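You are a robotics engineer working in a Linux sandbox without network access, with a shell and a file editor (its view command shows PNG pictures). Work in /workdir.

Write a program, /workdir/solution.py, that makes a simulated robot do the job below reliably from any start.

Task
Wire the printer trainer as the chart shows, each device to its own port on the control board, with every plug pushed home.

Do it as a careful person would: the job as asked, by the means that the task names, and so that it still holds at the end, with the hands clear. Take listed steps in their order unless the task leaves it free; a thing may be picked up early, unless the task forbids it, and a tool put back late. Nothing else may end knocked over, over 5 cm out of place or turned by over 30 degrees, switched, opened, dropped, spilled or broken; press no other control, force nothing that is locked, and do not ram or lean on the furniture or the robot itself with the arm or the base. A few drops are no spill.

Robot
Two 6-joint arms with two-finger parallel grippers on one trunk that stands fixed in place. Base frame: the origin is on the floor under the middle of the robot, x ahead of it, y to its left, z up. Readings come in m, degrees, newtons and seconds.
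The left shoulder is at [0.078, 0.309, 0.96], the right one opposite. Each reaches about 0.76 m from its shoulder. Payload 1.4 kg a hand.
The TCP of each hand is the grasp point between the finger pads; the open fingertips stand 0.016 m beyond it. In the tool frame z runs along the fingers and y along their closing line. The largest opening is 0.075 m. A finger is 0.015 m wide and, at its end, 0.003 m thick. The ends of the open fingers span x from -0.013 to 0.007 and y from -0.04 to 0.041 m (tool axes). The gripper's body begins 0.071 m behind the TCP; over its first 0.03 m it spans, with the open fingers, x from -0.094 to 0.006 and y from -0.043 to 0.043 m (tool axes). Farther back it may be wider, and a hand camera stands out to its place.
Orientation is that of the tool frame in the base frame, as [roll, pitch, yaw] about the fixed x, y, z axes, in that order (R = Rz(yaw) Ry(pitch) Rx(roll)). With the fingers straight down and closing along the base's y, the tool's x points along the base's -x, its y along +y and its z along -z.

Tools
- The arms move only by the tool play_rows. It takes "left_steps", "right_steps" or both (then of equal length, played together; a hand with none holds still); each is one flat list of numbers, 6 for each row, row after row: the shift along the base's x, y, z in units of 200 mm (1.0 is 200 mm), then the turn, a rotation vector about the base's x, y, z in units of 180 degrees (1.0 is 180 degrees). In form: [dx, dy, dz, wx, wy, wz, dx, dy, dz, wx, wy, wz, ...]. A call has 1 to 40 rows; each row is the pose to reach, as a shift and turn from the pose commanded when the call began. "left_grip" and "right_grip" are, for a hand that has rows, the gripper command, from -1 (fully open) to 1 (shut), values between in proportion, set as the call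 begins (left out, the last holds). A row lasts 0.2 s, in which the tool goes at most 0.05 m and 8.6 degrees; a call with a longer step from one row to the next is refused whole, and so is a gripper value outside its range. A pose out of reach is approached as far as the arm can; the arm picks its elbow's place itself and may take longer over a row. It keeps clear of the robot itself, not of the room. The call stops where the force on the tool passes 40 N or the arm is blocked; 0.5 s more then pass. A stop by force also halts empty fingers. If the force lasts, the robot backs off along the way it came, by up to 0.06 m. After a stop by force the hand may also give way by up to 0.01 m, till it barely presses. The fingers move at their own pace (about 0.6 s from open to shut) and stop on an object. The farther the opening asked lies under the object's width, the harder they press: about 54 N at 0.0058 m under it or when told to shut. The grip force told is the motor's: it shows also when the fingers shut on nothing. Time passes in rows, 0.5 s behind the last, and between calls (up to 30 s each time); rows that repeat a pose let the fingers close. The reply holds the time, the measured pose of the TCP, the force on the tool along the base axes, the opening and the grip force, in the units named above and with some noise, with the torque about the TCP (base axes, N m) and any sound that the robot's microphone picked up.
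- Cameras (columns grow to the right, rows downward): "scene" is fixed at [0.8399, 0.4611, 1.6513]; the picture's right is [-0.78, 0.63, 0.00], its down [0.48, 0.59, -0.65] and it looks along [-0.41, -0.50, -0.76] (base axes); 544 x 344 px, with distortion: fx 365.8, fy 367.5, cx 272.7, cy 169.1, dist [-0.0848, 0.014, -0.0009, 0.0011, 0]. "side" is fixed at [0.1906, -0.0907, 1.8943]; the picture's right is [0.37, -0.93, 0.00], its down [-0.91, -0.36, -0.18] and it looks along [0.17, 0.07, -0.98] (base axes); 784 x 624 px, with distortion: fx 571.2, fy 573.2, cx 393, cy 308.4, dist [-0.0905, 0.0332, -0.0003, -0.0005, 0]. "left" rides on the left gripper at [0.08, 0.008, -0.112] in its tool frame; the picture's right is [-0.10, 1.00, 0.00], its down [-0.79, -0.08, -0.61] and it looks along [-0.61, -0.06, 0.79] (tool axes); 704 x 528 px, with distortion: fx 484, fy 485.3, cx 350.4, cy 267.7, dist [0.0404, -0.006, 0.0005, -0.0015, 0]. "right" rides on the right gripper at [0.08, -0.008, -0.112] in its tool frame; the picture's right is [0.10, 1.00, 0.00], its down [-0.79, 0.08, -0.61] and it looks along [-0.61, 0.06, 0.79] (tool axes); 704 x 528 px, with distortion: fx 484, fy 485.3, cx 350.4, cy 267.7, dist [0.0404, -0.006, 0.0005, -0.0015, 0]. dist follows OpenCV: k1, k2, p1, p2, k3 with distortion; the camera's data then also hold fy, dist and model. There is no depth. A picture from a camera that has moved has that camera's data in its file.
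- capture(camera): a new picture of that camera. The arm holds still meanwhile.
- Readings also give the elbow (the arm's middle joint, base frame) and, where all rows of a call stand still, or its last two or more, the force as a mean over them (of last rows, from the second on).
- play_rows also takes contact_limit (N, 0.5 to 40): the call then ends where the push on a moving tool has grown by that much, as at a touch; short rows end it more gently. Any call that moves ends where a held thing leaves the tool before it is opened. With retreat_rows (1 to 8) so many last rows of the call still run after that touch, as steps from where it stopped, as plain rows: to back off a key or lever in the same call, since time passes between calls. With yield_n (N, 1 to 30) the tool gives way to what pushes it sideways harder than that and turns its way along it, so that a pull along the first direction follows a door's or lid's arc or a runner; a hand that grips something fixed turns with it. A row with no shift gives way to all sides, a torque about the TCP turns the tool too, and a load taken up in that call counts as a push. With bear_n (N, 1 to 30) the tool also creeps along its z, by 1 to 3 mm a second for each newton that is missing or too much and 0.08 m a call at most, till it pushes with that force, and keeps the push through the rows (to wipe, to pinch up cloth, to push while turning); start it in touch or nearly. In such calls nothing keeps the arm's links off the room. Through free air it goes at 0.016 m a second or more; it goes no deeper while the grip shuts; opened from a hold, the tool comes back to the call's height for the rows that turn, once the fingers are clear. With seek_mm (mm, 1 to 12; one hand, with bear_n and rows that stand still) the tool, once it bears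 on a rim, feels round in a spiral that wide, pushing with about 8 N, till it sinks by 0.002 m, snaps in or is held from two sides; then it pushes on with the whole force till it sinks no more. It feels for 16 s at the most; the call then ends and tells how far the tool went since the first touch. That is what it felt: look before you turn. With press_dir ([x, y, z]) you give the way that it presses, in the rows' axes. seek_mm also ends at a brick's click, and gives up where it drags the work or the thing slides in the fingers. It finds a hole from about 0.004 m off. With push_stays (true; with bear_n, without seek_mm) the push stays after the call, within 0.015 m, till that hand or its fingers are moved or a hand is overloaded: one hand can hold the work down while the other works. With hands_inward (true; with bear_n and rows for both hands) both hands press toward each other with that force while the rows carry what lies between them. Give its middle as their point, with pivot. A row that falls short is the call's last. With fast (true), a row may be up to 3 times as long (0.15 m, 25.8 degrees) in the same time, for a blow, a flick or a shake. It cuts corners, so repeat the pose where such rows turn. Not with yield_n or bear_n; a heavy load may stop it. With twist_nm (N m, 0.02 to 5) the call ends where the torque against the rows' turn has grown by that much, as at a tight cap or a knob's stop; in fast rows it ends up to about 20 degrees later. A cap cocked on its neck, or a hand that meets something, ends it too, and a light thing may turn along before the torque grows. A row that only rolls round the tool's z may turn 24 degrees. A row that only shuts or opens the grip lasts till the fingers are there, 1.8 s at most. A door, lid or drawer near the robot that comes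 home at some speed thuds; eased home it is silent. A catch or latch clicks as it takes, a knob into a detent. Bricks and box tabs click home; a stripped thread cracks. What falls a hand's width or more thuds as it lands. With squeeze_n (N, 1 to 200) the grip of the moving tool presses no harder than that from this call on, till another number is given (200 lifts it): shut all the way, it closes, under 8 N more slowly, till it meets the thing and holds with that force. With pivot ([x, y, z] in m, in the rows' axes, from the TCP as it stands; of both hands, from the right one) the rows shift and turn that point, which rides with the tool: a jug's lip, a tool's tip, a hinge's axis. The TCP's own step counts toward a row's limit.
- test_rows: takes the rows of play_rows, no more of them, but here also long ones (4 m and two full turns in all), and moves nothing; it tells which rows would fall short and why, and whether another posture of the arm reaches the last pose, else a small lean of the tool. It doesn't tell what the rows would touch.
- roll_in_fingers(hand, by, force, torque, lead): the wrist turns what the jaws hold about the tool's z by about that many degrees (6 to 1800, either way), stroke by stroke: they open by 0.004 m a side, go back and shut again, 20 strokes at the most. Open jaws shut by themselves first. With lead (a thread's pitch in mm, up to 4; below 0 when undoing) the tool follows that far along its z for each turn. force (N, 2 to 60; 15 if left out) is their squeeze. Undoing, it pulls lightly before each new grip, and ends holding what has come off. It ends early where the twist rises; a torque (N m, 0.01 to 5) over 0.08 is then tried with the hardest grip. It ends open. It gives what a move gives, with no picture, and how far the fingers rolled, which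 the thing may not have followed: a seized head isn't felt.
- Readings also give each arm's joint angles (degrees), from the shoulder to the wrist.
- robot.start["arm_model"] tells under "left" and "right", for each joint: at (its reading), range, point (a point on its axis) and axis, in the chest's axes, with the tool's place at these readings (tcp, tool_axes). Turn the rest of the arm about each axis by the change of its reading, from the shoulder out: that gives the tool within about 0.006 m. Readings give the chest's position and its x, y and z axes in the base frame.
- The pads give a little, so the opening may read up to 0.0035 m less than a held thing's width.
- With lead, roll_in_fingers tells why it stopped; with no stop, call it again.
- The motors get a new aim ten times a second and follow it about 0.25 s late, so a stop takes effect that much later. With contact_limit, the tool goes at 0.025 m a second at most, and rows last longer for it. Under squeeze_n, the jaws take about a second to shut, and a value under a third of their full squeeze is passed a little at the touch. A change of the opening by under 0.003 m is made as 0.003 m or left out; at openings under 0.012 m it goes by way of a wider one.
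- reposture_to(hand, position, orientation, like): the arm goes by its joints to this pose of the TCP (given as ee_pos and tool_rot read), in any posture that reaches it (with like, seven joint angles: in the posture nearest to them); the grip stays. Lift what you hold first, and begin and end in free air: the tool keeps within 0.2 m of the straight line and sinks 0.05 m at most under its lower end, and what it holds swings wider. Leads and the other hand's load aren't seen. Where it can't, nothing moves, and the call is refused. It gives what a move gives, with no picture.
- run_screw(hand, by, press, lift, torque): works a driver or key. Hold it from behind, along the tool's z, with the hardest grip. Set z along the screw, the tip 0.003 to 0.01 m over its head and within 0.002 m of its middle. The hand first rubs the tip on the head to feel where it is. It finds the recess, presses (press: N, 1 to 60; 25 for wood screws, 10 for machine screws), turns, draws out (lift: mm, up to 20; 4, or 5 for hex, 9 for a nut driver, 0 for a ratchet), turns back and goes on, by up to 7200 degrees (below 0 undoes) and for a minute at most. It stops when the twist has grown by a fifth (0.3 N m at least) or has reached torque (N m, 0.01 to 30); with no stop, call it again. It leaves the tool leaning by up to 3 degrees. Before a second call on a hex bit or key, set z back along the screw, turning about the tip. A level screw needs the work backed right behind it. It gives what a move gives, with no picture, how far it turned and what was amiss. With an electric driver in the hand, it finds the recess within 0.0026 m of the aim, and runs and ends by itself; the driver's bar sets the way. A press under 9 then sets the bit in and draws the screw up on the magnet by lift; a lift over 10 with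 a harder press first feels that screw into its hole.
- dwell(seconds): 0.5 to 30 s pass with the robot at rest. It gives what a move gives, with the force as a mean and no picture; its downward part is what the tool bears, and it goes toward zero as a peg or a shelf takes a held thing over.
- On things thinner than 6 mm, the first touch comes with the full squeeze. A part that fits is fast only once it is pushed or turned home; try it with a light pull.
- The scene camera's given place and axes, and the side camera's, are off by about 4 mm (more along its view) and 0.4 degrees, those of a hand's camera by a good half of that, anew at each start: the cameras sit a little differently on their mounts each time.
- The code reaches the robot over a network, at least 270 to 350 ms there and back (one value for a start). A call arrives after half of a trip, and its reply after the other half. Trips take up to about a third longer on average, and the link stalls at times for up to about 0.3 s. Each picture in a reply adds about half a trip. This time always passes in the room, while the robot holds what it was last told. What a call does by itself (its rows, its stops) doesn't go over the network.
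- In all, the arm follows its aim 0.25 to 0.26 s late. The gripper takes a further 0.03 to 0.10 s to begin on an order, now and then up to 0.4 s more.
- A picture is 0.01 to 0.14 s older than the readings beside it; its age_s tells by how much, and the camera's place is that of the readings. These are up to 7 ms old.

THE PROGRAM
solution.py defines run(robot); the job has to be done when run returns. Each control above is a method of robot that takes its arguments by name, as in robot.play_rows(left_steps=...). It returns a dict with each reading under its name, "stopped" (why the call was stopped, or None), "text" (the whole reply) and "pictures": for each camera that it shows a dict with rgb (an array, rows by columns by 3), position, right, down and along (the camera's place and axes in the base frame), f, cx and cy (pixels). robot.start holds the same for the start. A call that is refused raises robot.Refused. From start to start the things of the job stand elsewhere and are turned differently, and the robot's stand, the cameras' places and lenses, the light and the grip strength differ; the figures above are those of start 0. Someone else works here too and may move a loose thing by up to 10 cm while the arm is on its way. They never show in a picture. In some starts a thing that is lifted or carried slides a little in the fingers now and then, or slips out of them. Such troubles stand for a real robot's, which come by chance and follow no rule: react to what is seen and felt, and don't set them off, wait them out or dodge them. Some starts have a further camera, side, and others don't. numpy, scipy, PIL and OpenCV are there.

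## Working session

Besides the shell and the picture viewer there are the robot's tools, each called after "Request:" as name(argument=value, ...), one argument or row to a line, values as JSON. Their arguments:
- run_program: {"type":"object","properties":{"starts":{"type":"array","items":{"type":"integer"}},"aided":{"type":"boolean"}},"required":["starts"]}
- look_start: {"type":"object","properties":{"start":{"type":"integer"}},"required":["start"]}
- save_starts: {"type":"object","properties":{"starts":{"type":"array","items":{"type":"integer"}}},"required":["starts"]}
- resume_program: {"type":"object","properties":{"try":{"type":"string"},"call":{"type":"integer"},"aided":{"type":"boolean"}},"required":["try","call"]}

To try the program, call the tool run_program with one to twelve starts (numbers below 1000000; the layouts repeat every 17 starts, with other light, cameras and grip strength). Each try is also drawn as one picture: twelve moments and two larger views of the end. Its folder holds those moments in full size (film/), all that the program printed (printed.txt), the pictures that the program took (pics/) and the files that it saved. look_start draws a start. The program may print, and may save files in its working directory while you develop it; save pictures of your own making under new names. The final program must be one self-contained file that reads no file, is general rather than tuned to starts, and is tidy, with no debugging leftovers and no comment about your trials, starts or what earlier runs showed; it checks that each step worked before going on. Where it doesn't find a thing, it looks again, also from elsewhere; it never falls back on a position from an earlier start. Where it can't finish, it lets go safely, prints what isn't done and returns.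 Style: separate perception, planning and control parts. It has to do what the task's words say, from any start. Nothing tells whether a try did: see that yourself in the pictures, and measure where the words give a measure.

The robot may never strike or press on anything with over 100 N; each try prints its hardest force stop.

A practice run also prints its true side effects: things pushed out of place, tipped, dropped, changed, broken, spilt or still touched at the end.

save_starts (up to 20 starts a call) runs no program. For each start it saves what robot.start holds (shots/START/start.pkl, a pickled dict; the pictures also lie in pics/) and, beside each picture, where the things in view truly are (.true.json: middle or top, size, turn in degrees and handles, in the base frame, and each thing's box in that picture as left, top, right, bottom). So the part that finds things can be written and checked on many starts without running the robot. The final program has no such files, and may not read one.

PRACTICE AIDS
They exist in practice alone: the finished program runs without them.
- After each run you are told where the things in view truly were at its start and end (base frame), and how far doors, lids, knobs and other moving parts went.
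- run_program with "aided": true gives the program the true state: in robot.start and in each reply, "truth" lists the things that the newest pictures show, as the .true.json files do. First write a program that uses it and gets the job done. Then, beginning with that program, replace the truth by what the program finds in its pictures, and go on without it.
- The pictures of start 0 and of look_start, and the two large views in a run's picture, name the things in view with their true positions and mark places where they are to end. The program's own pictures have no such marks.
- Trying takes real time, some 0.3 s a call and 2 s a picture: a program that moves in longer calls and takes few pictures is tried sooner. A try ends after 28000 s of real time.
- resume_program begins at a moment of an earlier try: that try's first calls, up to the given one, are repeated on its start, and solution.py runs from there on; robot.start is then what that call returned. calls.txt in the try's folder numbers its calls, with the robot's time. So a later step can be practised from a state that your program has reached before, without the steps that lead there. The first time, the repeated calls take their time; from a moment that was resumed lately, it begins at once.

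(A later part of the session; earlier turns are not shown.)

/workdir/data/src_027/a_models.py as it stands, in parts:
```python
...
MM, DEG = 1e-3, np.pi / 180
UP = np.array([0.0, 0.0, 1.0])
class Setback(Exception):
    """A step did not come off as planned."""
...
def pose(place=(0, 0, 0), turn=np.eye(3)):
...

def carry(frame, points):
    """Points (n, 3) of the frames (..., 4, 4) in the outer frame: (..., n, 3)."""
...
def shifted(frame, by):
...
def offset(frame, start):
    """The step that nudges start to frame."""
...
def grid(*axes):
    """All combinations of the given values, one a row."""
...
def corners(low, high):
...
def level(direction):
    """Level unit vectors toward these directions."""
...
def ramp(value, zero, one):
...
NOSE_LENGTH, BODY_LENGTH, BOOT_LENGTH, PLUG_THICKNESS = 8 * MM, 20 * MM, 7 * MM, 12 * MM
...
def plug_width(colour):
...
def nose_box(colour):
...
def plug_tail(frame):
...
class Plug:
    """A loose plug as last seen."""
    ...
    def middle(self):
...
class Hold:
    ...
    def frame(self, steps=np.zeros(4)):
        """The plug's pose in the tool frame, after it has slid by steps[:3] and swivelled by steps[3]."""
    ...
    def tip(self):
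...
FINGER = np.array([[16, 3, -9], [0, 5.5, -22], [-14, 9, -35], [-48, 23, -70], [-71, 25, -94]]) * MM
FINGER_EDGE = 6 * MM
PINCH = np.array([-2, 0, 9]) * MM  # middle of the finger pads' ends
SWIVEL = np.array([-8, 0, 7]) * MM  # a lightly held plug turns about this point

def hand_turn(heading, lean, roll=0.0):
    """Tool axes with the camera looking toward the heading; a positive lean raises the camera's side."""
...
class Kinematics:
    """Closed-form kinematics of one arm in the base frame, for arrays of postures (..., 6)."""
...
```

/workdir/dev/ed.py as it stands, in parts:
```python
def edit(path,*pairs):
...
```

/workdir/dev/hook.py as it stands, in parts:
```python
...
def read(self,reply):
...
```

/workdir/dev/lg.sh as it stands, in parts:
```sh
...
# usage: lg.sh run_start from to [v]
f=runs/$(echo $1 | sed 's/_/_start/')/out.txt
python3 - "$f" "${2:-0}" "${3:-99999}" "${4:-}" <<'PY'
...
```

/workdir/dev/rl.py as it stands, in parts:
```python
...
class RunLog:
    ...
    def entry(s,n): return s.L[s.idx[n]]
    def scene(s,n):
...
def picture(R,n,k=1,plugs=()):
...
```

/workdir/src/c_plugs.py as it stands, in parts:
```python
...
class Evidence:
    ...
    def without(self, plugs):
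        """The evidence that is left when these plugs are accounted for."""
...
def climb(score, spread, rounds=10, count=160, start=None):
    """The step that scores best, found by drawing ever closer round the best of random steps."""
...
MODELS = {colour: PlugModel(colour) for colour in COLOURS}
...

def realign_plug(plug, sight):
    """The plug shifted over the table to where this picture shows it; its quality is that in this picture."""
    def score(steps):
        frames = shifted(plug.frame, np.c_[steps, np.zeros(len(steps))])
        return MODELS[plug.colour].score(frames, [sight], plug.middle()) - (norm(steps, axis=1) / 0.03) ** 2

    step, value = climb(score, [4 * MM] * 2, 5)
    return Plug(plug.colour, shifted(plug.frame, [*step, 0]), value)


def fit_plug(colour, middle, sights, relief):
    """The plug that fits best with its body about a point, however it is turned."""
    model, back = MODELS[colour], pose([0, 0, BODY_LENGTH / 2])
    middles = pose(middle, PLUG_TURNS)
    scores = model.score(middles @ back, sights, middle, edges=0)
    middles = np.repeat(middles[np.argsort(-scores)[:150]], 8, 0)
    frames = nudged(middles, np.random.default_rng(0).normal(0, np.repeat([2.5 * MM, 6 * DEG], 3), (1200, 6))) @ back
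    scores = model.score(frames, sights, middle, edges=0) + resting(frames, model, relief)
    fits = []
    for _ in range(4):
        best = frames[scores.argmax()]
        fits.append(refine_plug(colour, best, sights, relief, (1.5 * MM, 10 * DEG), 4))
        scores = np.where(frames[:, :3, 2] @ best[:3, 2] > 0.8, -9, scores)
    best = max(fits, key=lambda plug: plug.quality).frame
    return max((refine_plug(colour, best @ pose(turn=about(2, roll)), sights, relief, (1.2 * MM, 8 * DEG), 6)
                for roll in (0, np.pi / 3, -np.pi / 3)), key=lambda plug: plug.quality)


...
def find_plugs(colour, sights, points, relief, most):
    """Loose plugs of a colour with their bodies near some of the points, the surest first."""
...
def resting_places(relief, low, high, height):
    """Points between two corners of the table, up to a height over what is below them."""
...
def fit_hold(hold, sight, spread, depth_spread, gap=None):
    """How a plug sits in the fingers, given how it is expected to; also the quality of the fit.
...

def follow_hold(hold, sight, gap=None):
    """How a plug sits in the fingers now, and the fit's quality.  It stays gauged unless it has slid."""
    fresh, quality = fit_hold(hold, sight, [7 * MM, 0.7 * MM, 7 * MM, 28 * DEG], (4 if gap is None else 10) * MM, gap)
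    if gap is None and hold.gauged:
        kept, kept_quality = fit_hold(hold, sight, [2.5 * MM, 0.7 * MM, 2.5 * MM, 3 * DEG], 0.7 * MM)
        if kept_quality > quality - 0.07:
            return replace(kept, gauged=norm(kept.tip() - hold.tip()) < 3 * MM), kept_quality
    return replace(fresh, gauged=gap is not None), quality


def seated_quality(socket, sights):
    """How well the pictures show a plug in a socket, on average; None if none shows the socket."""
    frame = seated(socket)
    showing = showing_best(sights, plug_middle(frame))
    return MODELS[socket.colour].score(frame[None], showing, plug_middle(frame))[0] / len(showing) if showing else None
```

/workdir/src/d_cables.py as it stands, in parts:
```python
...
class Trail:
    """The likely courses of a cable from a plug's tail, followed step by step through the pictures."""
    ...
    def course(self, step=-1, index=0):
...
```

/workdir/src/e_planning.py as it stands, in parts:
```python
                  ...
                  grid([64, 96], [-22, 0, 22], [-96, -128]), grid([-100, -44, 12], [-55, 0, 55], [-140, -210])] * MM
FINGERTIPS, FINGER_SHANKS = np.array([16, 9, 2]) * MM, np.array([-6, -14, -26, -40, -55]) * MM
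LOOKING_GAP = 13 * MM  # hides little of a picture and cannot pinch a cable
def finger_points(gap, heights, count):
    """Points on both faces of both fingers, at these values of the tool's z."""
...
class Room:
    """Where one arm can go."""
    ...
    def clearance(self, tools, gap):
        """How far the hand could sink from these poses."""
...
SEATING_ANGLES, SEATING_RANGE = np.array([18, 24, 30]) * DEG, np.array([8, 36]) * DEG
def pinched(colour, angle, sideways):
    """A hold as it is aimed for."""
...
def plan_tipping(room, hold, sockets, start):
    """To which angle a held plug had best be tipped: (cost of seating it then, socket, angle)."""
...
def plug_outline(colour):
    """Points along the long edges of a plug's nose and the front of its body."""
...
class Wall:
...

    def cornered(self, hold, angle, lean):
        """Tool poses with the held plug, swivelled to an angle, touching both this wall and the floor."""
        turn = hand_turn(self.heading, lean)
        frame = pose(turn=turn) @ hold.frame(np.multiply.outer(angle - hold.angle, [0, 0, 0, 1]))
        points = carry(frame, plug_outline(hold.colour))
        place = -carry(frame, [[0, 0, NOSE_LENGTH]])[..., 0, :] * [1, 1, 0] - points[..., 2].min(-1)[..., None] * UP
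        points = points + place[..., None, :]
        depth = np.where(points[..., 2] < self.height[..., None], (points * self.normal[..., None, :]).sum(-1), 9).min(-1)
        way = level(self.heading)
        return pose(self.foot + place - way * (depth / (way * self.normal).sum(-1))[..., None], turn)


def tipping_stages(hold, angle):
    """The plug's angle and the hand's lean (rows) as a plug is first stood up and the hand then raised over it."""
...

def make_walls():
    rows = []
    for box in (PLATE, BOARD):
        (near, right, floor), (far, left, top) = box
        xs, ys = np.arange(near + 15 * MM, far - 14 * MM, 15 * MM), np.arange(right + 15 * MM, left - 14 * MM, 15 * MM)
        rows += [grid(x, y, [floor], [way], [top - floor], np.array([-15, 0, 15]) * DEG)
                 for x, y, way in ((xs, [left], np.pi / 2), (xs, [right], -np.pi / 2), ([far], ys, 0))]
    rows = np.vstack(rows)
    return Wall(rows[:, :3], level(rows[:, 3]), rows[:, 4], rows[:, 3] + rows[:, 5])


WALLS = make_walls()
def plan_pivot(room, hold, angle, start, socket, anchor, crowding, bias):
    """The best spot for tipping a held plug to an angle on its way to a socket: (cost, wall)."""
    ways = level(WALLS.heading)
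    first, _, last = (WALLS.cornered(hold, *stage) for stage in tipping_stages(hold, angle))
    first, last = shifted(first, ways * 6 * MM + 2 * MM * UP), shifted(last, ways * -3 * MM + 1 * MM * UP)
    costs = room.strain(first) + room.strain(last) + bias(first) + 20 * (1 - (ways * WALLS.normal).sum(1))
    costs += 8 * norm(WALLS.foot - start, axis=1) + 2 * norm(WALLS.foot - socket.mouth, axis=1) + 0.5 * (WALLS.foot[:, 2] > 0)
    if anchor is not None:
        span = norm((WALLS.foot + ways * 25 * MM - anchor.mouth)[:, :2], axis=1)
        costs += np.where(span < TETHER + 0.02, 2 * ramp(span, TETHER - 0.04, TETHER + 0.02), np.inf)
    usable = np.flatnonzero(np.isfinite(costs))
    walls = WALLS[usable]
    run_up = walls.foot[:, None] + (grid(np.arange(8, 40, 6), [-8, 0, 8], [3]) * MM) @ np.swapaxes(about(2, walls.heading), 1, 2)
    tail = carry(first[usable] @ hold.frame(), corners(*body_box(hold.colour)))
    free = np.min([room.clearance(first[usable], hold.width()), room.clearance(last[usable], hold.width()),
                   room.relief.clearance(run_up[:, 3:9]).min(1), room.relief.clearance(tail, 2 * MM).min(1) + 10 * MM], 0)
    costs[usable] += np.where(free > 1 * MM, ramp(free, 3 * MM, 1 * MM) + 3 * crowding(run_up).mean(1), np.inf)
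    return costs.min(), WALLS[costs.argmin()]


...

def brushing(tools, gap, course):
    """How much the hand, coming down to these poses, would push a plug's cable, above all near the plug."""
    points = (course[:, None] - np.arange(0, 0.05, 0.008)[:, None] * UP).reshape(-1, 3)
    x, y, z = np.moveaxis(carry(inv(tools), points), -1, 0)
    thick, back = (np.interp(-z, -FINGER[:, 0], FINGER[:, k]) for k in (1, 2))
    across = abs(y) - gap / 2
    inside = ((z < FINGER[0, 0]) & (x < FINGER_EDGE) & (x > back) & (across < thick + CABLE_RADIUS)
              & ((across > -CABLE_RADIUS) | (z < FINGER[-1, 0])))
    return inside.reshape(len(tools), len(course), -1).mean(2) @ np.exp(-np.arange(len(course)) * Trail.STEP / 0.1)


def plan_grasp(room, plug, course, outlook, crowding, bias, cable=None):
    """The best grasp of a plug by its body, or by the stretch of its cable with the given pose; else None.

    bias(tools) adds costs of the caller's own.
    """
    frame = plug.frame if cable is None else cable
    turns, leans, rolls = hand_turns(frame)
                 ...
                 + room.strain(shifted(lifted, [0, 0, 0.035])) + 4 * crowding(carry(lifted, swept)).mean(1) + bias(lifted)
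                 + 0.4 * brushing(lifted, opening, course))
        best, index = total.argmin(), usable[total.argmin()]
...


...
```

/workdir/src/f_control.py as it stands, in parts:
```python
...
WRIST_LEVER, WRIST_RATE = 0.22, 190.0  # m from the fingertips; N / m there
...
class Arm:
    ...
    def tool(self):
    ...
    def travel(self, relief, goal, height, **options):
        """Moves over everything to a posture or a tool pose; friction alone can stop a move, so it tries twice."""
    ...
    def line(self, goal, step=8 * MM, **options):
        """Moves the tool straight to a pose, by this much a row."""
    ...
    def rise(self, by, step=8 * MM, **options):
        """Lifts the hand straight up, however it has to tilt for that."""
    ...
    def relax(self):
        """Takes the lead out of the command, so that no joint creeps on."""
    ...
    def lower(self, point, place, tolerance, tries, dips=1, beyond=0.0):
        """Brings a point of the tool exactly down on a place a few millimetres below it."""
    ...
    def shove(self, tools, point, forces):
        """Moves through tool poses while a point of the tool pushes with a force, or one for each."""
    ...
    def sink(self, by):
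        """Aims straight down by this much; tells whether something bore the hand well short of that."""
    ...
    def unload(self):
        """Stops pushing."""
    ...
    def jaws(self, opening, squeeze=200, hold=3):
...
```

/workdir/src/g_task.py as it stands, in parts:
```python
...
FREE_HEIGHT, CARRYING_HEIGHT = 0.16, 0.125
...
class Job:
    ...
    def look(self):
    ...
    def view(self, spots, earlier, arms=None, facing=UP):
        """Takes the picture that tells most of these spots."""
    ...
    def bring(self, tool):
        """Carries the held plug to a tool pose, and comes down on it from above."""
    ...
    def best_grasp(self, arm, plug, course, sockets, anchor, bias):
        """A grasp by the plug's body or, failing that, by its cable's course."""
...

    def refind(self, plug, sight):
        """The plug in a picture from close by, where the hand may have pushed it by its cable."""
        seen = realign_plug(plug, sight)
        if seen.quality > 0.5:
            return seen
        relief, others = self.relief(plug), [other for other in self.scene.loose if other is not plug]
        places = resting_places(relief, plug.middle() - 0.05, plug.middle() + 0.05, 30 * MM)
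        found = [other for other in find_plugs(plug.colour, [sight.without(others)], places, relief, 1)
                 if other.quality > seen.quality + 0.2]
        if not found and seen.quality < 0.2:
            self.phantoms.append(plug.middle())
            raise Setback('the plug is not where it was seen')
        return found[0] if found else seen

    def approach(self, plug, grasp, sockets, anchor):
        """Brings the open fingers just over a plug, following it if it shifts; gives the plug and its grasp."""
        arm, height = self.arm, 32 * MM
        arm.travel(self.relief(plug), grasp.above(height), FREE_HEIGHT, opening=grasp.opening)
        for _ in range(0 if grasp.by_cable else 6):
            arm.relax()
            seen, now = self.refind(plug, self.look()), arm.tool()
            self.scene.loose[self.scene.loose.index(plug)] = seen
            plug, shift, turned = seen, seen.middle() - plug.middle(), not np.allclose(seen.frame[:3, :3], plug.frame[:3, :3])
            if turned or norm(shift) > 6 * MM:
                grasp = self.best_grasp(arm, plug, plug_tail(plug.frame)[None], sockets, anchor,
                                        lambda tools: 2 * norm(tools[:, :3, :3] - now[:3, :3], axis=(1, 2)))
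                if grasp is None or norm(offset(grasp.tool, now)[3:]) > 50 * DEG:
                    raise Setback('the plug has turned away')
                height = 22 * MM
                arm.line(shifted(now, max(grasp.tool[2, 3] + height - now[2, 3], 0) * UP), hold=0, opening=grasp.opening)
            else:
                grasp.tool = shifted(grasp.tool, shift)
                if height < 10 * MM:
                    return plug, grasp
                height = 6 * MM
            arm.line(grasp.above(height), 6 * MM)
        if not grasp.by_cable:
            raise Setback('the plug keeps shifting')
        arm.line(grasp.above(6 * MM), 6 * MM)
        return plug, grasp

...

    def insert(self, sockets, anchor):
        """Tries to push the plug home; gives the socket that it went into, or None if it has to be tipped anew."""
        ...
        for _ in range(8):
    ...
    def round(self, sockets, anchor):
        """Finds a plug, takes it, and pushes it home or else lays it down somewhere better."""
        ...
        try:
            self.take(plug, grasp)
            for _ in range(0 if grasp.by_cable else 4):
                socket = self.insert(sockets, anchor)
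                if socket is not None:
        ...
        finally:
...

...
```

```bash
cd /workdir; ls runs/028_start10 runs/028_start10/film | tr '\n' ' '; sed -n 17,21p runs/028_start10/calls.txt | cut -c1-260; sed -n 37,40p runs/028_start10/calls.txt | cut -c1-200; python3 - <<'E'
exec(open('/workdir/dev/rl.py').read().split("if __name__")[0])
R=RunLog('028_10')
for n in (16,18,22,37,39,44): print(n,R.entry(n)['hand'],np.round(R.entry(n)['q']/DEG))
st=pickle.load(open('shots/10/start.pkl','rb'))
K=Kinematics(st,'left'); print(np.round(K.limits/DEG))
E
```

```text
runs/028_start10: calls.txt film film.png log.pkl out.txt pics printed.txt solution.py  runs/028_start10/film: 00_0s.png 01_24s.png 02_61s.png 03_97s.png 04_129s.png 05_168s.png 06_256s.png 07_322s.png 08_418s.png 09_522s.png 10_718s.png 11_827s.png 17 49.4 s play_rows
18 49.8 s capture
19 55.8 s play_rows
20 59.6 s play_rows
21 60.7 s reposture_to
37 106.4 s capture
38 111.7 s play_rows
39 111.9 s capture
40 115.8 s play_rows
16 left [-53.  51.  60.  37.  78. -18.]
18 left [-37.  53.  47.  75. 103.  82.]
22 left [ -44.   50.   53.   67.  119. -106.]
37 right [ 15.  61.  44.  65.  64. 110.]
39 right [-25.  58.  42.  81.  84.  67.]
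44 right [ 8. 42. 75. 27. 95.  9.]
[[-173.  -88.    2.  -88.    2. -118.]
 [ 148.  118.  175.   88.  178.  118.]]
```

```bash
cd /workdir; grep -c "travel -> lag" runs/028_start*/out.txt | tr '\n' ' ' | sed 's/runs\/028_start//g; s/\/out.txt//g'; echo; grep -h "travel -> lag" runs/028_start[0-9]/out.txt | sed -E 's/ +/ /g' | cut -c1-90 | head -24
```

```text
0:5 1:0 10:4 11:6 2:1 3:1 4:1 5:5 6:0 7:2 8:0 9:2 
 7 19.5 travel -> lag [-0.25 -2. 0.66 -0.93 -0.74 -0.66] F [12.3 -0.5 0.7]
 21 63.3 travel -> lag [-0.01 1.38 -0.74 -1.06 -1.08 -0.86] F [-9.2 8.4 -2.4]
 241 558.6 travel -> lag [-0.36 0.25 2.61 -1.85 0.47 1.03] F [ 1.9 -0.1 3. ]
 260 614.4 travel -> lag [-0.19 -3.2 2.26 -1.47 -0.93 0.77] F [9.4 6. 0.8]
 264 629.8 travel -> lag [-0.32 -1.24 3.16 -2. 0.42 0.7 ] F [ 5.7 -2. 2.4]
 24 69.6 travel -> lag [ 0.17 -2.36 1.27 -1.16 0.82 0.9 ] F [ 7.8 -10.1 2.1]
 18 53.8 travel -> lag [ 0.21 -1.2 3.87 -2.83 0.95 -0.89] F [ 2. -3. 1.7]
 14 40.6 travel -> lag [ 0.39 -1.8 0.06 -0.31 0.64 0.55] F [ 8.3 -9.4 2. ]
 22 65.3 travel -> lag [-0.35 -2.81 2.66 -2.03 -0.5 1.23] F [10.1 -6.8 2.6]
 31 96.5 travel -> lag [ 0.38 -1.02 2.45 -1.77 0.66 -0.58] F [ 3.9 -0.8 1.3]
 37 127.6 travel -> lag [ 0.16 -1.92 0.89 -0.95 0.77 0.47] F [8.6 9. 1.9]
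 84 235.6 travel -> lag [ 0. -1.91 0.62 -0.72 0.68 0.53] F [ 5.7 10.7 0.3]
 108 334.1 travel -> lag [ 0.23 -3.21 2.88 -2.09 0.61 0.5 ] F [5.5 7.8 1.4]
 7 17.2 travel -> lag [ 0.29 -2. 0.6 -0.63 0.64 -0.61] F [10.3 6.7 0.3]
 37 115.9 travel -> lag [ 0.11 -2.59 1.61 -1.05 0.45 0.75] F [ 8.1 10.3 1.1]
 20 60.1 travel -> lag [ 0.43 -1.99 0.29 -0.56 1.29 -0.68] F [ 8.4 -8.9 0. ]
 22 65.7 travel -> lag [-0.26 -2.42 1.37 -1.25 -0.53 0.94] F [ 7.6 -9.6 2.8]
```

```bash
cd /workdir; mkdir -p data/src_028; cp src/*.py data/src_028/; python3 - <<'E'
exec(open('dev/ed.py').read())
edit('src/e_planning.py',
('    def cornered(self, hold, angle, lean):','def make_walls'),
'''    def gaps(self, tools, hold, angle):
        """How far the held plug, swivelled to an angle, is from this wall and from the floor."""
        frames = tools @ hold.frame(np.multiply.outer(angle - hold.angle, [0, 0, 0, 1]))
        points = carry(frames, plug_outline(hold.colour)) - self.foot[..., None, :]
        lowest = points[..., 2].min(-1)
        below_top = points[..., 2] < (lowest + self.height)[..., None]
        return np.where(below_top, (points * self.normal[..., None, :]).sum(-1), np.inf).min(-1), lowest

    def cornered(self, hold, angle, lean):
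        """Tool poses with the held plug, swivelled to an angle, touching both this wall and the floor."""
        tools, way = pose(self.foot, hand_turn(self.heading, lean)), level(self.heading)
        apart, above = self.gaps(tools, hold, angle)
        return shifted(tools, -way * (apart / (way * self.normal).sum(-1))[..., None] - above[..., None] * UP)


def tipping_lean(start, angle):
    """The hand's lean when a plug has been tipped from one angle to another: first the plug stands up, then the hand."""
    return np.maximum(-np.clip(start - 42 * DEG, 0, 35 * DEG), np.minimum(26 * DEG - angle, 10 * DEG))


''',
'''    first, _, last = (WALLS.cornered(hold, *stage) for stage in tipping_stages(hold, angle))
''','''    first, last = (WALLS.cornered(hold, stage, tipping_lean(hold.angle, stage)) for stage in (hold.angle, angle))
''',
('def brushing(','def plan_grasp('),
'''def brushing(tools, gap, course):
    """How surely the hand, coming down to these poses, would push a plug away by its cable (0 to 1)."""
    points = (course[:, None] - np.arange(0, 0.05, 0.008)[:, None] * UP).reshape(-1, 3)
    local = carry(inv(tools), points)
    x, y, z = np.moveaxis(local, -1, 0)
    thick, back = (np.interp(-z, -FINGER[:, 0], FINGER[:, k]) for k in (1, 2))
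    across = abs(y) - gap / 2
    depths = [np.min([FINGER[0, 0] - z, FINGER_EDGE - x, x - back, across, thick - across], 0) + 2 * MM]
    depths += [np.minimum(local - low, high - local).min(-1) + 8 * MM for low, high in (PALM, CAMERA)]
    touch = ramp(np.max(depths, 0), -3 * MM, 3 * MM) * (1 + ramp(np.max(depths[1:], 0), 10 * MM, 50 * MM))
    return (touch.reshape(len(tools), len(course), -1).max(2) * np.exp(-np.arange(len(course)) * Trail.STEP / 0.3)).max(1)


''',
"                 + 0.4 * brushing(lifted, opening, course))","                 + 2.5 * brushing(lifted, opening, course))",
"FINGERTIPS, FINGER_SHANKS =","PALM, CAMERA = np.array([[[-94, -43, -250], [6, 43, -71]], [[0, -22, -250], [96, 22, -96]]]) * MM\nFINGERTIPS, FINGER_SHANKS =",
)
edit('src/c_plugs.py',
('def realign_plug(','def fit_plug('),
'''def realign_plug(plug, sight):
    """The plug shifted over the table to where this picture shows it; its quality is that in this picture."""
    def score(steps):
        frames = shifted(plug.frame, np.c_[steps, np.zeros(len(steps))])
        return MODELS[plug.colour].score(frames, [sight], plug.middle()) - 0.06 * np.log1p((norm(steps, axis=1) / (5 * MM)) ** 2)

    seeds = grid(*[np.arange(-36, 37, 3) * MM] * 2)
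    step, value = climb(score, [2 * MM] * 2, 4, start=seeds[score(seeds).argmax()])
    return Plug(plug.colour, shifted(plug.frame, [*step, 0]), value)


''',
('def follow_hold(','def seated_quality('),
'''def follow_hold(hold, sight, gap=None):
    """How a plug sits in the fingers now, and the fit's quality.  It stays gauged unless it has slid."""
    fresh, quality = fit_hold(hold, sight, [7 * MM, 0.7 * MM, 7 * MM, 28 * DEG], (4 if gap is None else 10) * MM, gap)
    across = hold.angle > 40 * DEG  # across the line of sight, very different angles look alike
    if gap is None and (hold.gauged or across):
        kept, kept_quality = fit_hold(hold, sight, [2.5 * MM, 0.7 * MM, 2.5 * MM, 3 * DEG], 0.7 * MM)
        if kept_quality > quality - (0.25 if across else 0.07):
            return replace(kept, gauged=hold.gauged and norm(kept.tip() - hold.tip()) < 3 * MM), kept_quality
    return replace(fresh, gauged=gap is not None), quality


''')
edit('src/g_task.py',
('    def refind(','    def insert('),
'''    def refind(self, plug, sight):
        """The plug in a picture from close by, where the hand may have pushed it by its cable."""
        sight = sight.without([other for other in self.scene.loose if other is not plug])
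        seen, relief = realign_plug(plug, sight), self.relief(plug)
        if seen.quality > 0.45:
            return seen
        places = resting_places(relief, plug.middle() - 0.08, plug.middle() + 0.08, 30 * MM)
        found = [other for other in find_plugs(plug.colour, [sight], places, relief, 1) if other.quality > seen.quality + 0.2]
        if not found and seen.quality < 0.2:
            self.phantoms.append(plug.middle())
            raise Setback('the plug is not where it was seen')
        return found[0] if found else seen

    def approach(self, plug, grasp, sockets, anchor):
        """Brings the open fingers just over a plug, following it if it shifts; gives the plug and its grasp."""
        arm, room, height = self.arm, Room(self.arm.calibration, self.relief(plug)), 32 * MM
        arm.travel(room.relief, grasp.above(height), FREE_HEIGHT, opening=grasp.opening)
        for _ in range(0 if grasp.by_cable else 7):
            arm.relax()
            seen, now = self.refind(plug, self.look()), arm.tool()
            self.scene.loose[self.scene.loose.index(plug)] = seen
            plug, shift, turned = seen, seen.middle() - plug.middle(), not np.allclose(seen.frame[:3, :3], plug.frame[:3, :3])
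            grasp.tool = shifted(grasp.tool, shift)
            if turned or abs(shift @ now[:3, 1]) > 6 * MM or room.clearance(grasp.tool, grasp.opening) < -3 * MM:
                grasp = self.best_grasp(arm, plug, plug_tail(plug.frame)[None], sockets, anchor,
                                        lambda tools: 2 * norm(tools[:, :3, :3] - now[:3, :3], axis=(1, 2)))
                if grasp is None or norm(offset(grasp.tool, now)[3:]) > 50 * DEG:
                    raise Setback('the plug has turned away')
                height = 22 * MM
                arm.line(shifted(now, max(grasp.tool[2, 3] + height - now[2, 3], 0) * UP), hold=0, opening=grasp.opening)
            elif height < 10 * MM and norm(shift) < 6 * MM:
                return plug, grasp
            else:
                height = 6 * MM
            arm.line(grasp.above(height), 6 * MM)
        if not grasp.by_cable:
            raise Setback('the plug keeps shifting')
        arm.line(grasp.above(6 * MM), 6 * MM)
        return plug, grasp

    def take(self, plug, grasp):
        """Closes the fingers on a plug or its cable and lifts it; tells whether the hold may do for seating it."""
        arm = self.arm
        arm.lower(PINCH, carry(grasp.above(-1.5 * MM), [PINCH])[0], 1.3 * MM, 3, 3)
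        arm.relax()
        arm.jaws(0, 20, 6)
        least, most = (1.5 * MM, 6 * MM) if grasp.by_cable else (10 * MM, np.hypot(plug_width(plug.colour), PLUG_THICKNESS))
        if not least < arm.gap < most:
            arm.jaws(grasp.opening)
            raise Setback('the fingers did not close on the plug')
        self.hold = replace(grasp.hold, gauged=True)
        self.scene.loose.remove(plug)
        arm.rise(0.035, opening=0, squeeze_n=200)
        if grasp.by_cable or self.hold.angle < 0:
            return False
        self.inspect(self.look())
        return True

    def inspect(self, sight, gap=None):
        """Sees how the plug sits in the fingers."""
        arm, hold = self.arm, self.hold
        if arm.gap < PLUG_THICKNESS - 4 * MM:
            raise Setback('the plug has slipped out')
        misfits = abs(arm.gap + PAD_GIVE - np.array([plug_width(hold.colour), PLUG_THICKNESS]))
        hold, quality = follow_hold(replace(hold, sideways=misfits.argmin() == 1), sight, gap)
        self.quality = quality
        if quality < 0.2 or hold.angle < SEATING_RANGE[1] and misfits.min() > 1.2 * MM:
            raise Setback('the plug does not sit well in the fingers')
        self.hold = hold

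    def gauge(self, floor):
        """Sets the nose down on the floor below it, which tells how far the plug stands out of the fingers."""
        arm, nose = self.arm, corners(*nose_box(self.hold.colour))
        if not (arm.sink(carry(arm.tool(), [self.hold.tip()])[0, 2] - floor + 14 * MM) or arm.sink(16 * MM)):
            raise Setback('the plug met no ground')
        sight = self.look()
        arm.unload()
        if carry(sight.view.tool, finger_points(arm.gap, FINGERTIPS, 4))[:, 2].min() < floor + 1.5 * MM:
            raise Setback('the plug is too deep in the fingers')
        self.inspect(sight, lambda frames: carry(frames, nose)[..., 2].min(1) - floor + 1 * MM)

    def pivot(self, sockets, anchor):
        """Tips the plug in the fingers by pushing its nose against an edge of the trainer."""
        arm, room = self.arm, self.room()
        start = arm.tool()[:3, 3]
        cost, socket, angle = plan_tipping(room, self.hold, sockets, start)
        more, wall = plan_pivot(room, self.hold, angle, start, socket, anchor, self.crowding, self.bias)
        if not np.isfinite(cost + more) or self.hold.angle > 105 * DEG:
            raise Setback('this hand cannot get the plug to its socket')
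        self.spent.append(wall.cornered(self.hold, self.hold.angle, tipping_lean(self.hold.angle, self.hold.angle)))
        self.bring(shifted(self.spent[-1], wall.normal * 9 * MM + 7 * MM * UP))
        self.inspect(self.look())
        felt = self.feel_corner(wall)
        if felt is not None:
            arm.jaws(0, 1, 4)
            try:
                self.swivel(felt, angle)
            finally:
                arm.jaws(0)
        arm.line(shifted(arm.tool(), wall.normal * 18 * MM + 6 * MM * UP), hold=1)
        if felt is not None:
            self.gauge(wall.foot[2])

    def feel_corner(self, wall):
        """Sets the nose down and slides it up to a wall; gives the wall as it was felt, or None if it was missed."""
        arm, hold = self.arm, self.hold
        goal = wall.cornered(hold, hold.angle, tipping_lean(hold.angle, hold.angle))
        apart, above, force = np.array([[9, 9, 9, 5, 0, 0, 0], [3, 0, -3, -3, -3, -5, -8], [0, 0, 0, 1, 2.5, 3.5, 3.5]])
        arm.shove(shifted(goal, (np.outer(apart, wall.normal) + np.outer(above, UP)) * MM), hold.tip(), np.outer(force, -wall.normal))
        apart, above = wall.gaps(arm.tool(), hold, hold.angle)
        if abs(apart) > 10 * MM or abs(above - 1 * MM) > 7 * MM:
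            return None
        return replace(wall, foot=wall.foot + apart * wall.normal + above * UP)

    def swivel(self, wall, goal):
        """Pushes the lightly held plug's nose against the wall, stroke by stroke, till the plug is at an angle.

        Each stroke slides the nose up the wall, which helps it round, and then sets it down again.  The wrist is
        a soft spring: what a stroke falls short tells how much force was missing.
        """
        arm, hold, angle = self.arm, self.hold, self.hold.angle
        angles, lifts = np.arange(angle + 15 * DEG, goal - 30 * DEG, -DEG), np.array([0, 1, 2, 2.5, 2.5, -2, -5]) * MM
        for stage, force in ((goal + 22 * DEG, 4.0), (goal, 2.2)):
            for _ in range(7):
                if angle < stage + 3 * DEG:
                    break
                steps = np.linspace(angle, max(angle - 12 * DEG, stage), 4)[[0, 1, 2, 3, 3, 3, 3]]
                tools = wall.cornered(hold, steps, tipping_lean(hold.angle, steps))
                arm.shove(shifted(tools, np.outer(lifts, UP)), self.hold.tip(), -force * wall.normal)
                angle = angles[abs(wall.gaps(arm.tool(), hold, angles)[0]).argmin()]
                self.hold = hold.turned(angle)
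                force = np.clip(force + WRIST_RATE * 24 * MM * (angle - steps[-1]), 1, 6)

''',
('            self.take(plug, grasp)\n','                socket = self.insert('),
'''            for _ in range(4 * self.take(plug, grasp)):
''')
edit('src/a_models.py',"FINGER_EDGE = 6 * MM\n","FINGER_EDGE = 6 * MM\nPAD_GIVE = 1.1 * MM  # of both pads together, at full squeeze\n")
E
python3 - <<'E'
exec(open('/workdir/dev/load.py').read())
for s in (95,75,55,45,37):
    print(s,[(a,round(float(tipping_lean(s*DEG,a*DEG)/DEG))) for a in (s,60,45,30,24,18) if a<=s])
h=pinched('black',75*DEG,False); w=WALLS[10]
T=w.cornered(h,np.array([75,50,24])*DEG,np.array([-33,-24,2])*DEG); print(T[:,:3,3]*1e3, w.gaps(T[1],h,np.array([60,50,40])*DEG))
print(WALLS.cornered(h,h.angle,tipping_lean(h.angle,h.angle)).shape)
E
```

```text
95 [(95, -35), (60, -34), (45, -19), (30, -4), (24, 2), (18, 8)]
75 [(75, -33), (60, -33), (45, -19), (30, -4), (24, 2), (18, 8)]
55 [(55, -13), (45, -13), (30, -4), (24, 2), (18, 8)]
45 [(45, -3), (45, -3), (30, -3), (24, 2), (18, 8)]
37 [(37, 0), (30, 0), (24, 2), (18, 8)]
[[-75.   210.71  25.19]
 [-75.   204.83  30.52]
 [-75.   207.24  34.65]] (array([-0., -0.,  0.]), array([ 0.,  0., -0.]))
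(264, 4, 4)
```

```bash
cd /workdir; ls; wc -l src/*; cat dev/mk3.sh; cat dev/hook.py; cat dev/dbg.py
```

```text
data
dev
pics
runs
shots
solution.py
src
start0
   408 src/a_models.py
   252 src/b_views.py
   401 src/c_plugs.py
    84 src/d_cables.py
   441 src/e_planning.py
   227 src/f_control.py
   542 src/g_task.py
  2355 total
cd /workdir; cat src/*.py dev/dbg.py dev/hook.py > solution.py; for a in "$@"; do echo "$a" >> solution.py; done; python3 -c "exec(open('solution.py').read())"


import traceback
LOG=[]; ROBOT=[None]; STACK=[]
def P(*a): print('%4d %6.1f'%(ROBOT[0].n,ROBOT[0].t),'  '*len(STACK),*a)
def mm(x): return np.round(np.asarray(x)*1e3,1)
def ang(F):
    z=F[:3,2]; d=np.arctan2(z[1],z[0]); dip=np.arcsin(np.clip(-z[2],-1,1)); M=plug_turn(d,dip).T@F[:3,:3]; return np.round(np.r_[d,dip,(np.arctan2(M[1,0],M[0,0])+np.pi/4)%np.pi-np.pi/4]/DEG)
def hl(T): return np.round([bearing(np.cross(T[:3,1],UP))/DEG,np.arcsin(np.clip(T[2,0]/np.hypot(T[2,0],T[2,2]),-1,1))/DEG,np.arcsin(T[2,1])/DEG])
def truth_near(job,p):
    T=ROBOT[0].truth
    if not T: return ''
    if CENTRE[0] is None:
        B=job.arms[0].calibration.place(); CENTRE[0]=np.array([round((B[0,3]-.01)/.05)*.05+.01,round((B[1,3]-.01)/.05)*.05+.01,.74])
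    c=[(np.array(t['centre'])-CENTRE[0],t) for t in T if 'plug' in t['name']]
    if not c: return ''
    c,t=min(c,key=lambda c:norm(c[0]-p)); return '[err %s yaw %s tilt %s]'%(mm(p-c),t['yaw'],t['tilt']) if norm(p-c)<.025 else '[no truth]'
CENTRE=[None]
def sp(job,p): return '%s %s %s q%.2f/%s %s %s'%(p.colour,mm(p.middle()).round(),ang(p.frame),p.quality,getattr(p,'views',''),truth_near(job,p.middle()),np.round(getattr(p,'why',[]),3) if hasattr(p,'why') else '')
def sh(h): return 'hold %s %.1f%s%s'%(mm(h.middle),h.angle/DEG,' side'*bool(h.sideways),' G'*bool(h.gauged)) if h else 'none'
def wrap(cls,name,before=None,after=None):
    f=getattr(cls,name)
    def g(self,*a,**k):
        if before: P(name,before(self,*a,**k))
        STACK.append(name); t=time.process_time()
        try: r=f(self,*a,**k)
        except Setback as e: STACK.pop(); P('!!',name,e) if not hasattr(e,'told') else None; e.told=1; raise
        STACK.pop()
        if after:
            o=after(self,r,*a,**k)
            if o is not None: P(name,'->',o)
        return r
    setattr(cls,name,g)
def logged(job,s):
    v=s.view; a=job.arm
    LOG.append(dict(n=ROBOT[0].n,hand=a.hand,pose=v.pose,tool=v.tool,registered=v.registered,gap=a.gap,white=s.white,mount=a.calibration.mount(),filled=[k.filled for k in job.scene.sockets],chart=job.scene.chart,stack=list(STACK),truth=ROBOT[0].truth,
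        hold=job.hold and (job.hold.colour,job.hold.middle,job.hold.angle,job.hold.sideways),state=a.calibration.state,trainer=a.calibration.trainer,q=a.q,loose=[(p.colour,p.frame) for p in job.scene.loose],before=[(p.colour,p.frame) for p in job.before]))
    return '%s %s %s %s share %.2f step %s'%(a.hand,mm(v.tool[:3,3]).round(),hl(v.tool),'' if v.registered else 'UNREG',getattr(v,'share',0),mm(norm(v.step[:3])))
wrap(Job,'look',None,logged)
wrap(Job,'round',lambda j,s,a:'======== %s anchor %s'%([k.name for k in s],a and a.name))
wrap(Job,'locate_chart',None,lambda j,r:None if j.scene.chart is None else (mm(j.scene.chart[:3,3]),round(bearing(j.scene.chart[:3,2])/DEG)))
wrap(Job,'check_sockets',lambda j,s:'',lambda j,r,s:' '.join('%s:%s%s'%(k.name,k.quality and round(k.quality,2),'*'*int(k.filled)) for k in j.scene.sockets))
wrap(Job,'note_plugs',None,lambda j,r,c,*a:''.join('\n'+' '*22+sp(j,p) for p in r) if r else None)
wrap(Job,'mates',None,lambda j,r,a,ps,*x:([np.round(p.why,3).tolist() for p in ps if hasattr(p,'why')],[ps.index(p) for p in r]))
wrap(Job,'choose_grasp',None,lambda j,r,*a:'%s %s cost %.1f %s %s open %.0f %s'%(r[0].hand,mm(r[1].middle()).round(),r[2].cost,hl(r[2].tool),sh(r[2].hold),r[2].opening*1e3,'CABLE'*r[2].by_cable))
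wrap(Job,'take',lambda j,*a:'',lambda j,r,*a:'gap %.1f'%(j.arm.gap*1e3))
wrap(Job,"inspect",None,lambda j,r,s,*a,**k:'%s q%.2f tip %s gap %.1f %s'%(sh(j.hold),j.quality,mm(carry(s.view.tool,[j.hold.tip()])[0]),j.arm.gap*1e3,truth_near(j,carry(s.view.tool,[j.hold.middle])[0])))
wrap(Job,'refind',None,lambda j,r,*a:sp(j,r))
wrap(Job,'approach',None,lambda j,r,*a:'%s %s'%(hl(r[1].tool),sh(r[1].hold)))
wrap(Arm,'restate',lambda a:(a.command-a.q)/DEG,lambda a,r:((a.command-a.q)/DEG,a.adrift))
wrap(Job,'pivot',lambda j,*a:'')
wrap(Job,'push_home',None,lambda j,r,s:'SNAP' if 'snap' in j.arm.heard else 'MISS')
wrap(Job,'gauge',None,lambda j,r,s:sh(j.hold))
wrap(Job,'sweep',None,lambda j,r,s:j.sweeps)
wrap(Job,'insert',None,lambda j,r,*a:r and 'SEATED '+r.name)
wrap(Arm,'sink',None,lambda a,r,by:'%.0f %s'%(by*1e3,r))
wrap(Job,'enter',None,lambda j,r,s,e:'%s %s %s'%(s.name,r,mm(j.tip_from(s))))
wrap(Job,'lay_down',lambda j,*a:'',lambda j,r,*a:sp(j,j.scene.loose[-1]))
wrap(Job,'park',None,None)
wrap(Arm,'lower',None,lambda a,r,pt,pl,*x,**k:'off %s F %s'%(mm(carry(a.tool(),[pt])[0]-pl),a.force))
wrap(Arm,'press',None,lambda a,r,q,pt,F:'%d tip %s'%(-F[-1][2],mm(carry(a.tool(),[pt])[0])))
wrap(Arm,'shove',None,lambda a,r,g,p,F:'%.1f off %s %s F %s'%(norm(np.reshape(F,(-1,3))[-1]),mm(offset(a.tool()@pose(SWIVEL),g[-1]@pose(SWIVEL))[:3]),hl(a.tool()),a.force))
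wrap(Arm,'jaws',None,lambda a,r,*x:'gap %.1f'%(a.gap*1e3) if x[1:2]==(20,) else None)
wrap(Arm,'travel',None,lambda a,r,*x,**k:'lag %s F %s'%((a.command-a.q)/DEG,a.force) if abs((a.command-a.q)/FRICTION_LAG).max()>2.5 and k.get('hold',2) or norm(a.force)>12 else None)
_read=Arm.read
def read(self,reply):
    if reply.get('heard') and ROBOT[0]: P('HEARD',reply['heard'])
    _read(self,reply)
Arm.read=read
_realign=realign_plug
def realign_plug(p,s):
    r=_realign(p,s); P('realign',mm(r.middle()-p.middle()),'q%.2f'%r.quality) if r.quality<.5 or norm(r.middle()-p.middle())>.002 else None; return r
_run=run
def run(robot):
    sys.stdout=open('out.txt','w',buffering=1); ROBOT[0]=Count(robot); t=time.process_time()
    try: _run(ROBOT[0])
    except Exception: print(traceback.format_exc())
    finally:
        pickle.dump(LOG,open('log.pkl','wb')); import resource; P('end, cpu %.0f real %.0f mem %.0f'%(time.process_time()-t,time.time()-T0,resource.getrusage(0).ru_maxrss/1e3))
import sys,pickle,time
np.set_printoptions(precision=2,suppress=True,linewidth=200)
T0=time.time(); LIMIT=1e9
class Count:
    def __init__(s,robot,n=0): s._r=robot; s.n=n; s.start=robot.start; s.Refused=robot.Refused; s.t=0; s.truth=None; s.keys=set()
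    def __getattr__(s,k):
        if k.startswith('__'): raise AttributeError(k)
        f=getattr(s._r,k)
        def g(**kw):
            if time.time()-T0>LIMIT: raise RuntimeError('time limit')
            r=f(**kw); s.n+=1; s.t=r.get('time_s',s.t); s.truth=r.get('truth',s.truth); s.last=r
            if r.get('stopped') or any('out of reach' in x for x in r): print('   >>',r.get('stopped'),[v for x,v in r.items() if 'out of reach' in x])
            new=[x for x in r if x not in s.keys]; s.keys|=set(r)
            if new and s.n>3: print('   KEYS',{x:str(r[x])[:150] for x in new if x not in('pictures','truth')})
            return r
        return g
def slim(v):
    d={k:x for k,x in v.__dict__.items() if k!='maps'}; d['rgb']=cv2.imencode('.png',v.rgb)[1]; d['clear']=cv2.imencode('.png',v.clear.astype(np.uint8))[1]; return d
def fat(d):
    v=View.__new__(View); v.__dict__.update(d); v.rgb=cv2.imdecode(d['rgb'],1); v.clear=cv2.imdecode(d['clear'],0)>0
    if 'distortion' in d:
        src=cv2.initUndistortRectifyMap(v.lens,v.distortion,None,v.lens,v.rgb.shape[1::-1],cv2.CV_32FC1)
        v.rgb=cv2.remap(v.rgb,*src,cv2.INTER_CUBIC,borderMode=cv2.BORDER_REPLICATE); v.clear=cv2.remap(v.clear.astype(np.uint8),*src,cv2.INTER_NEAREST,borderMode=cv2.BORDER_REPLICATE)>0; del v.distortion
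    return v
```

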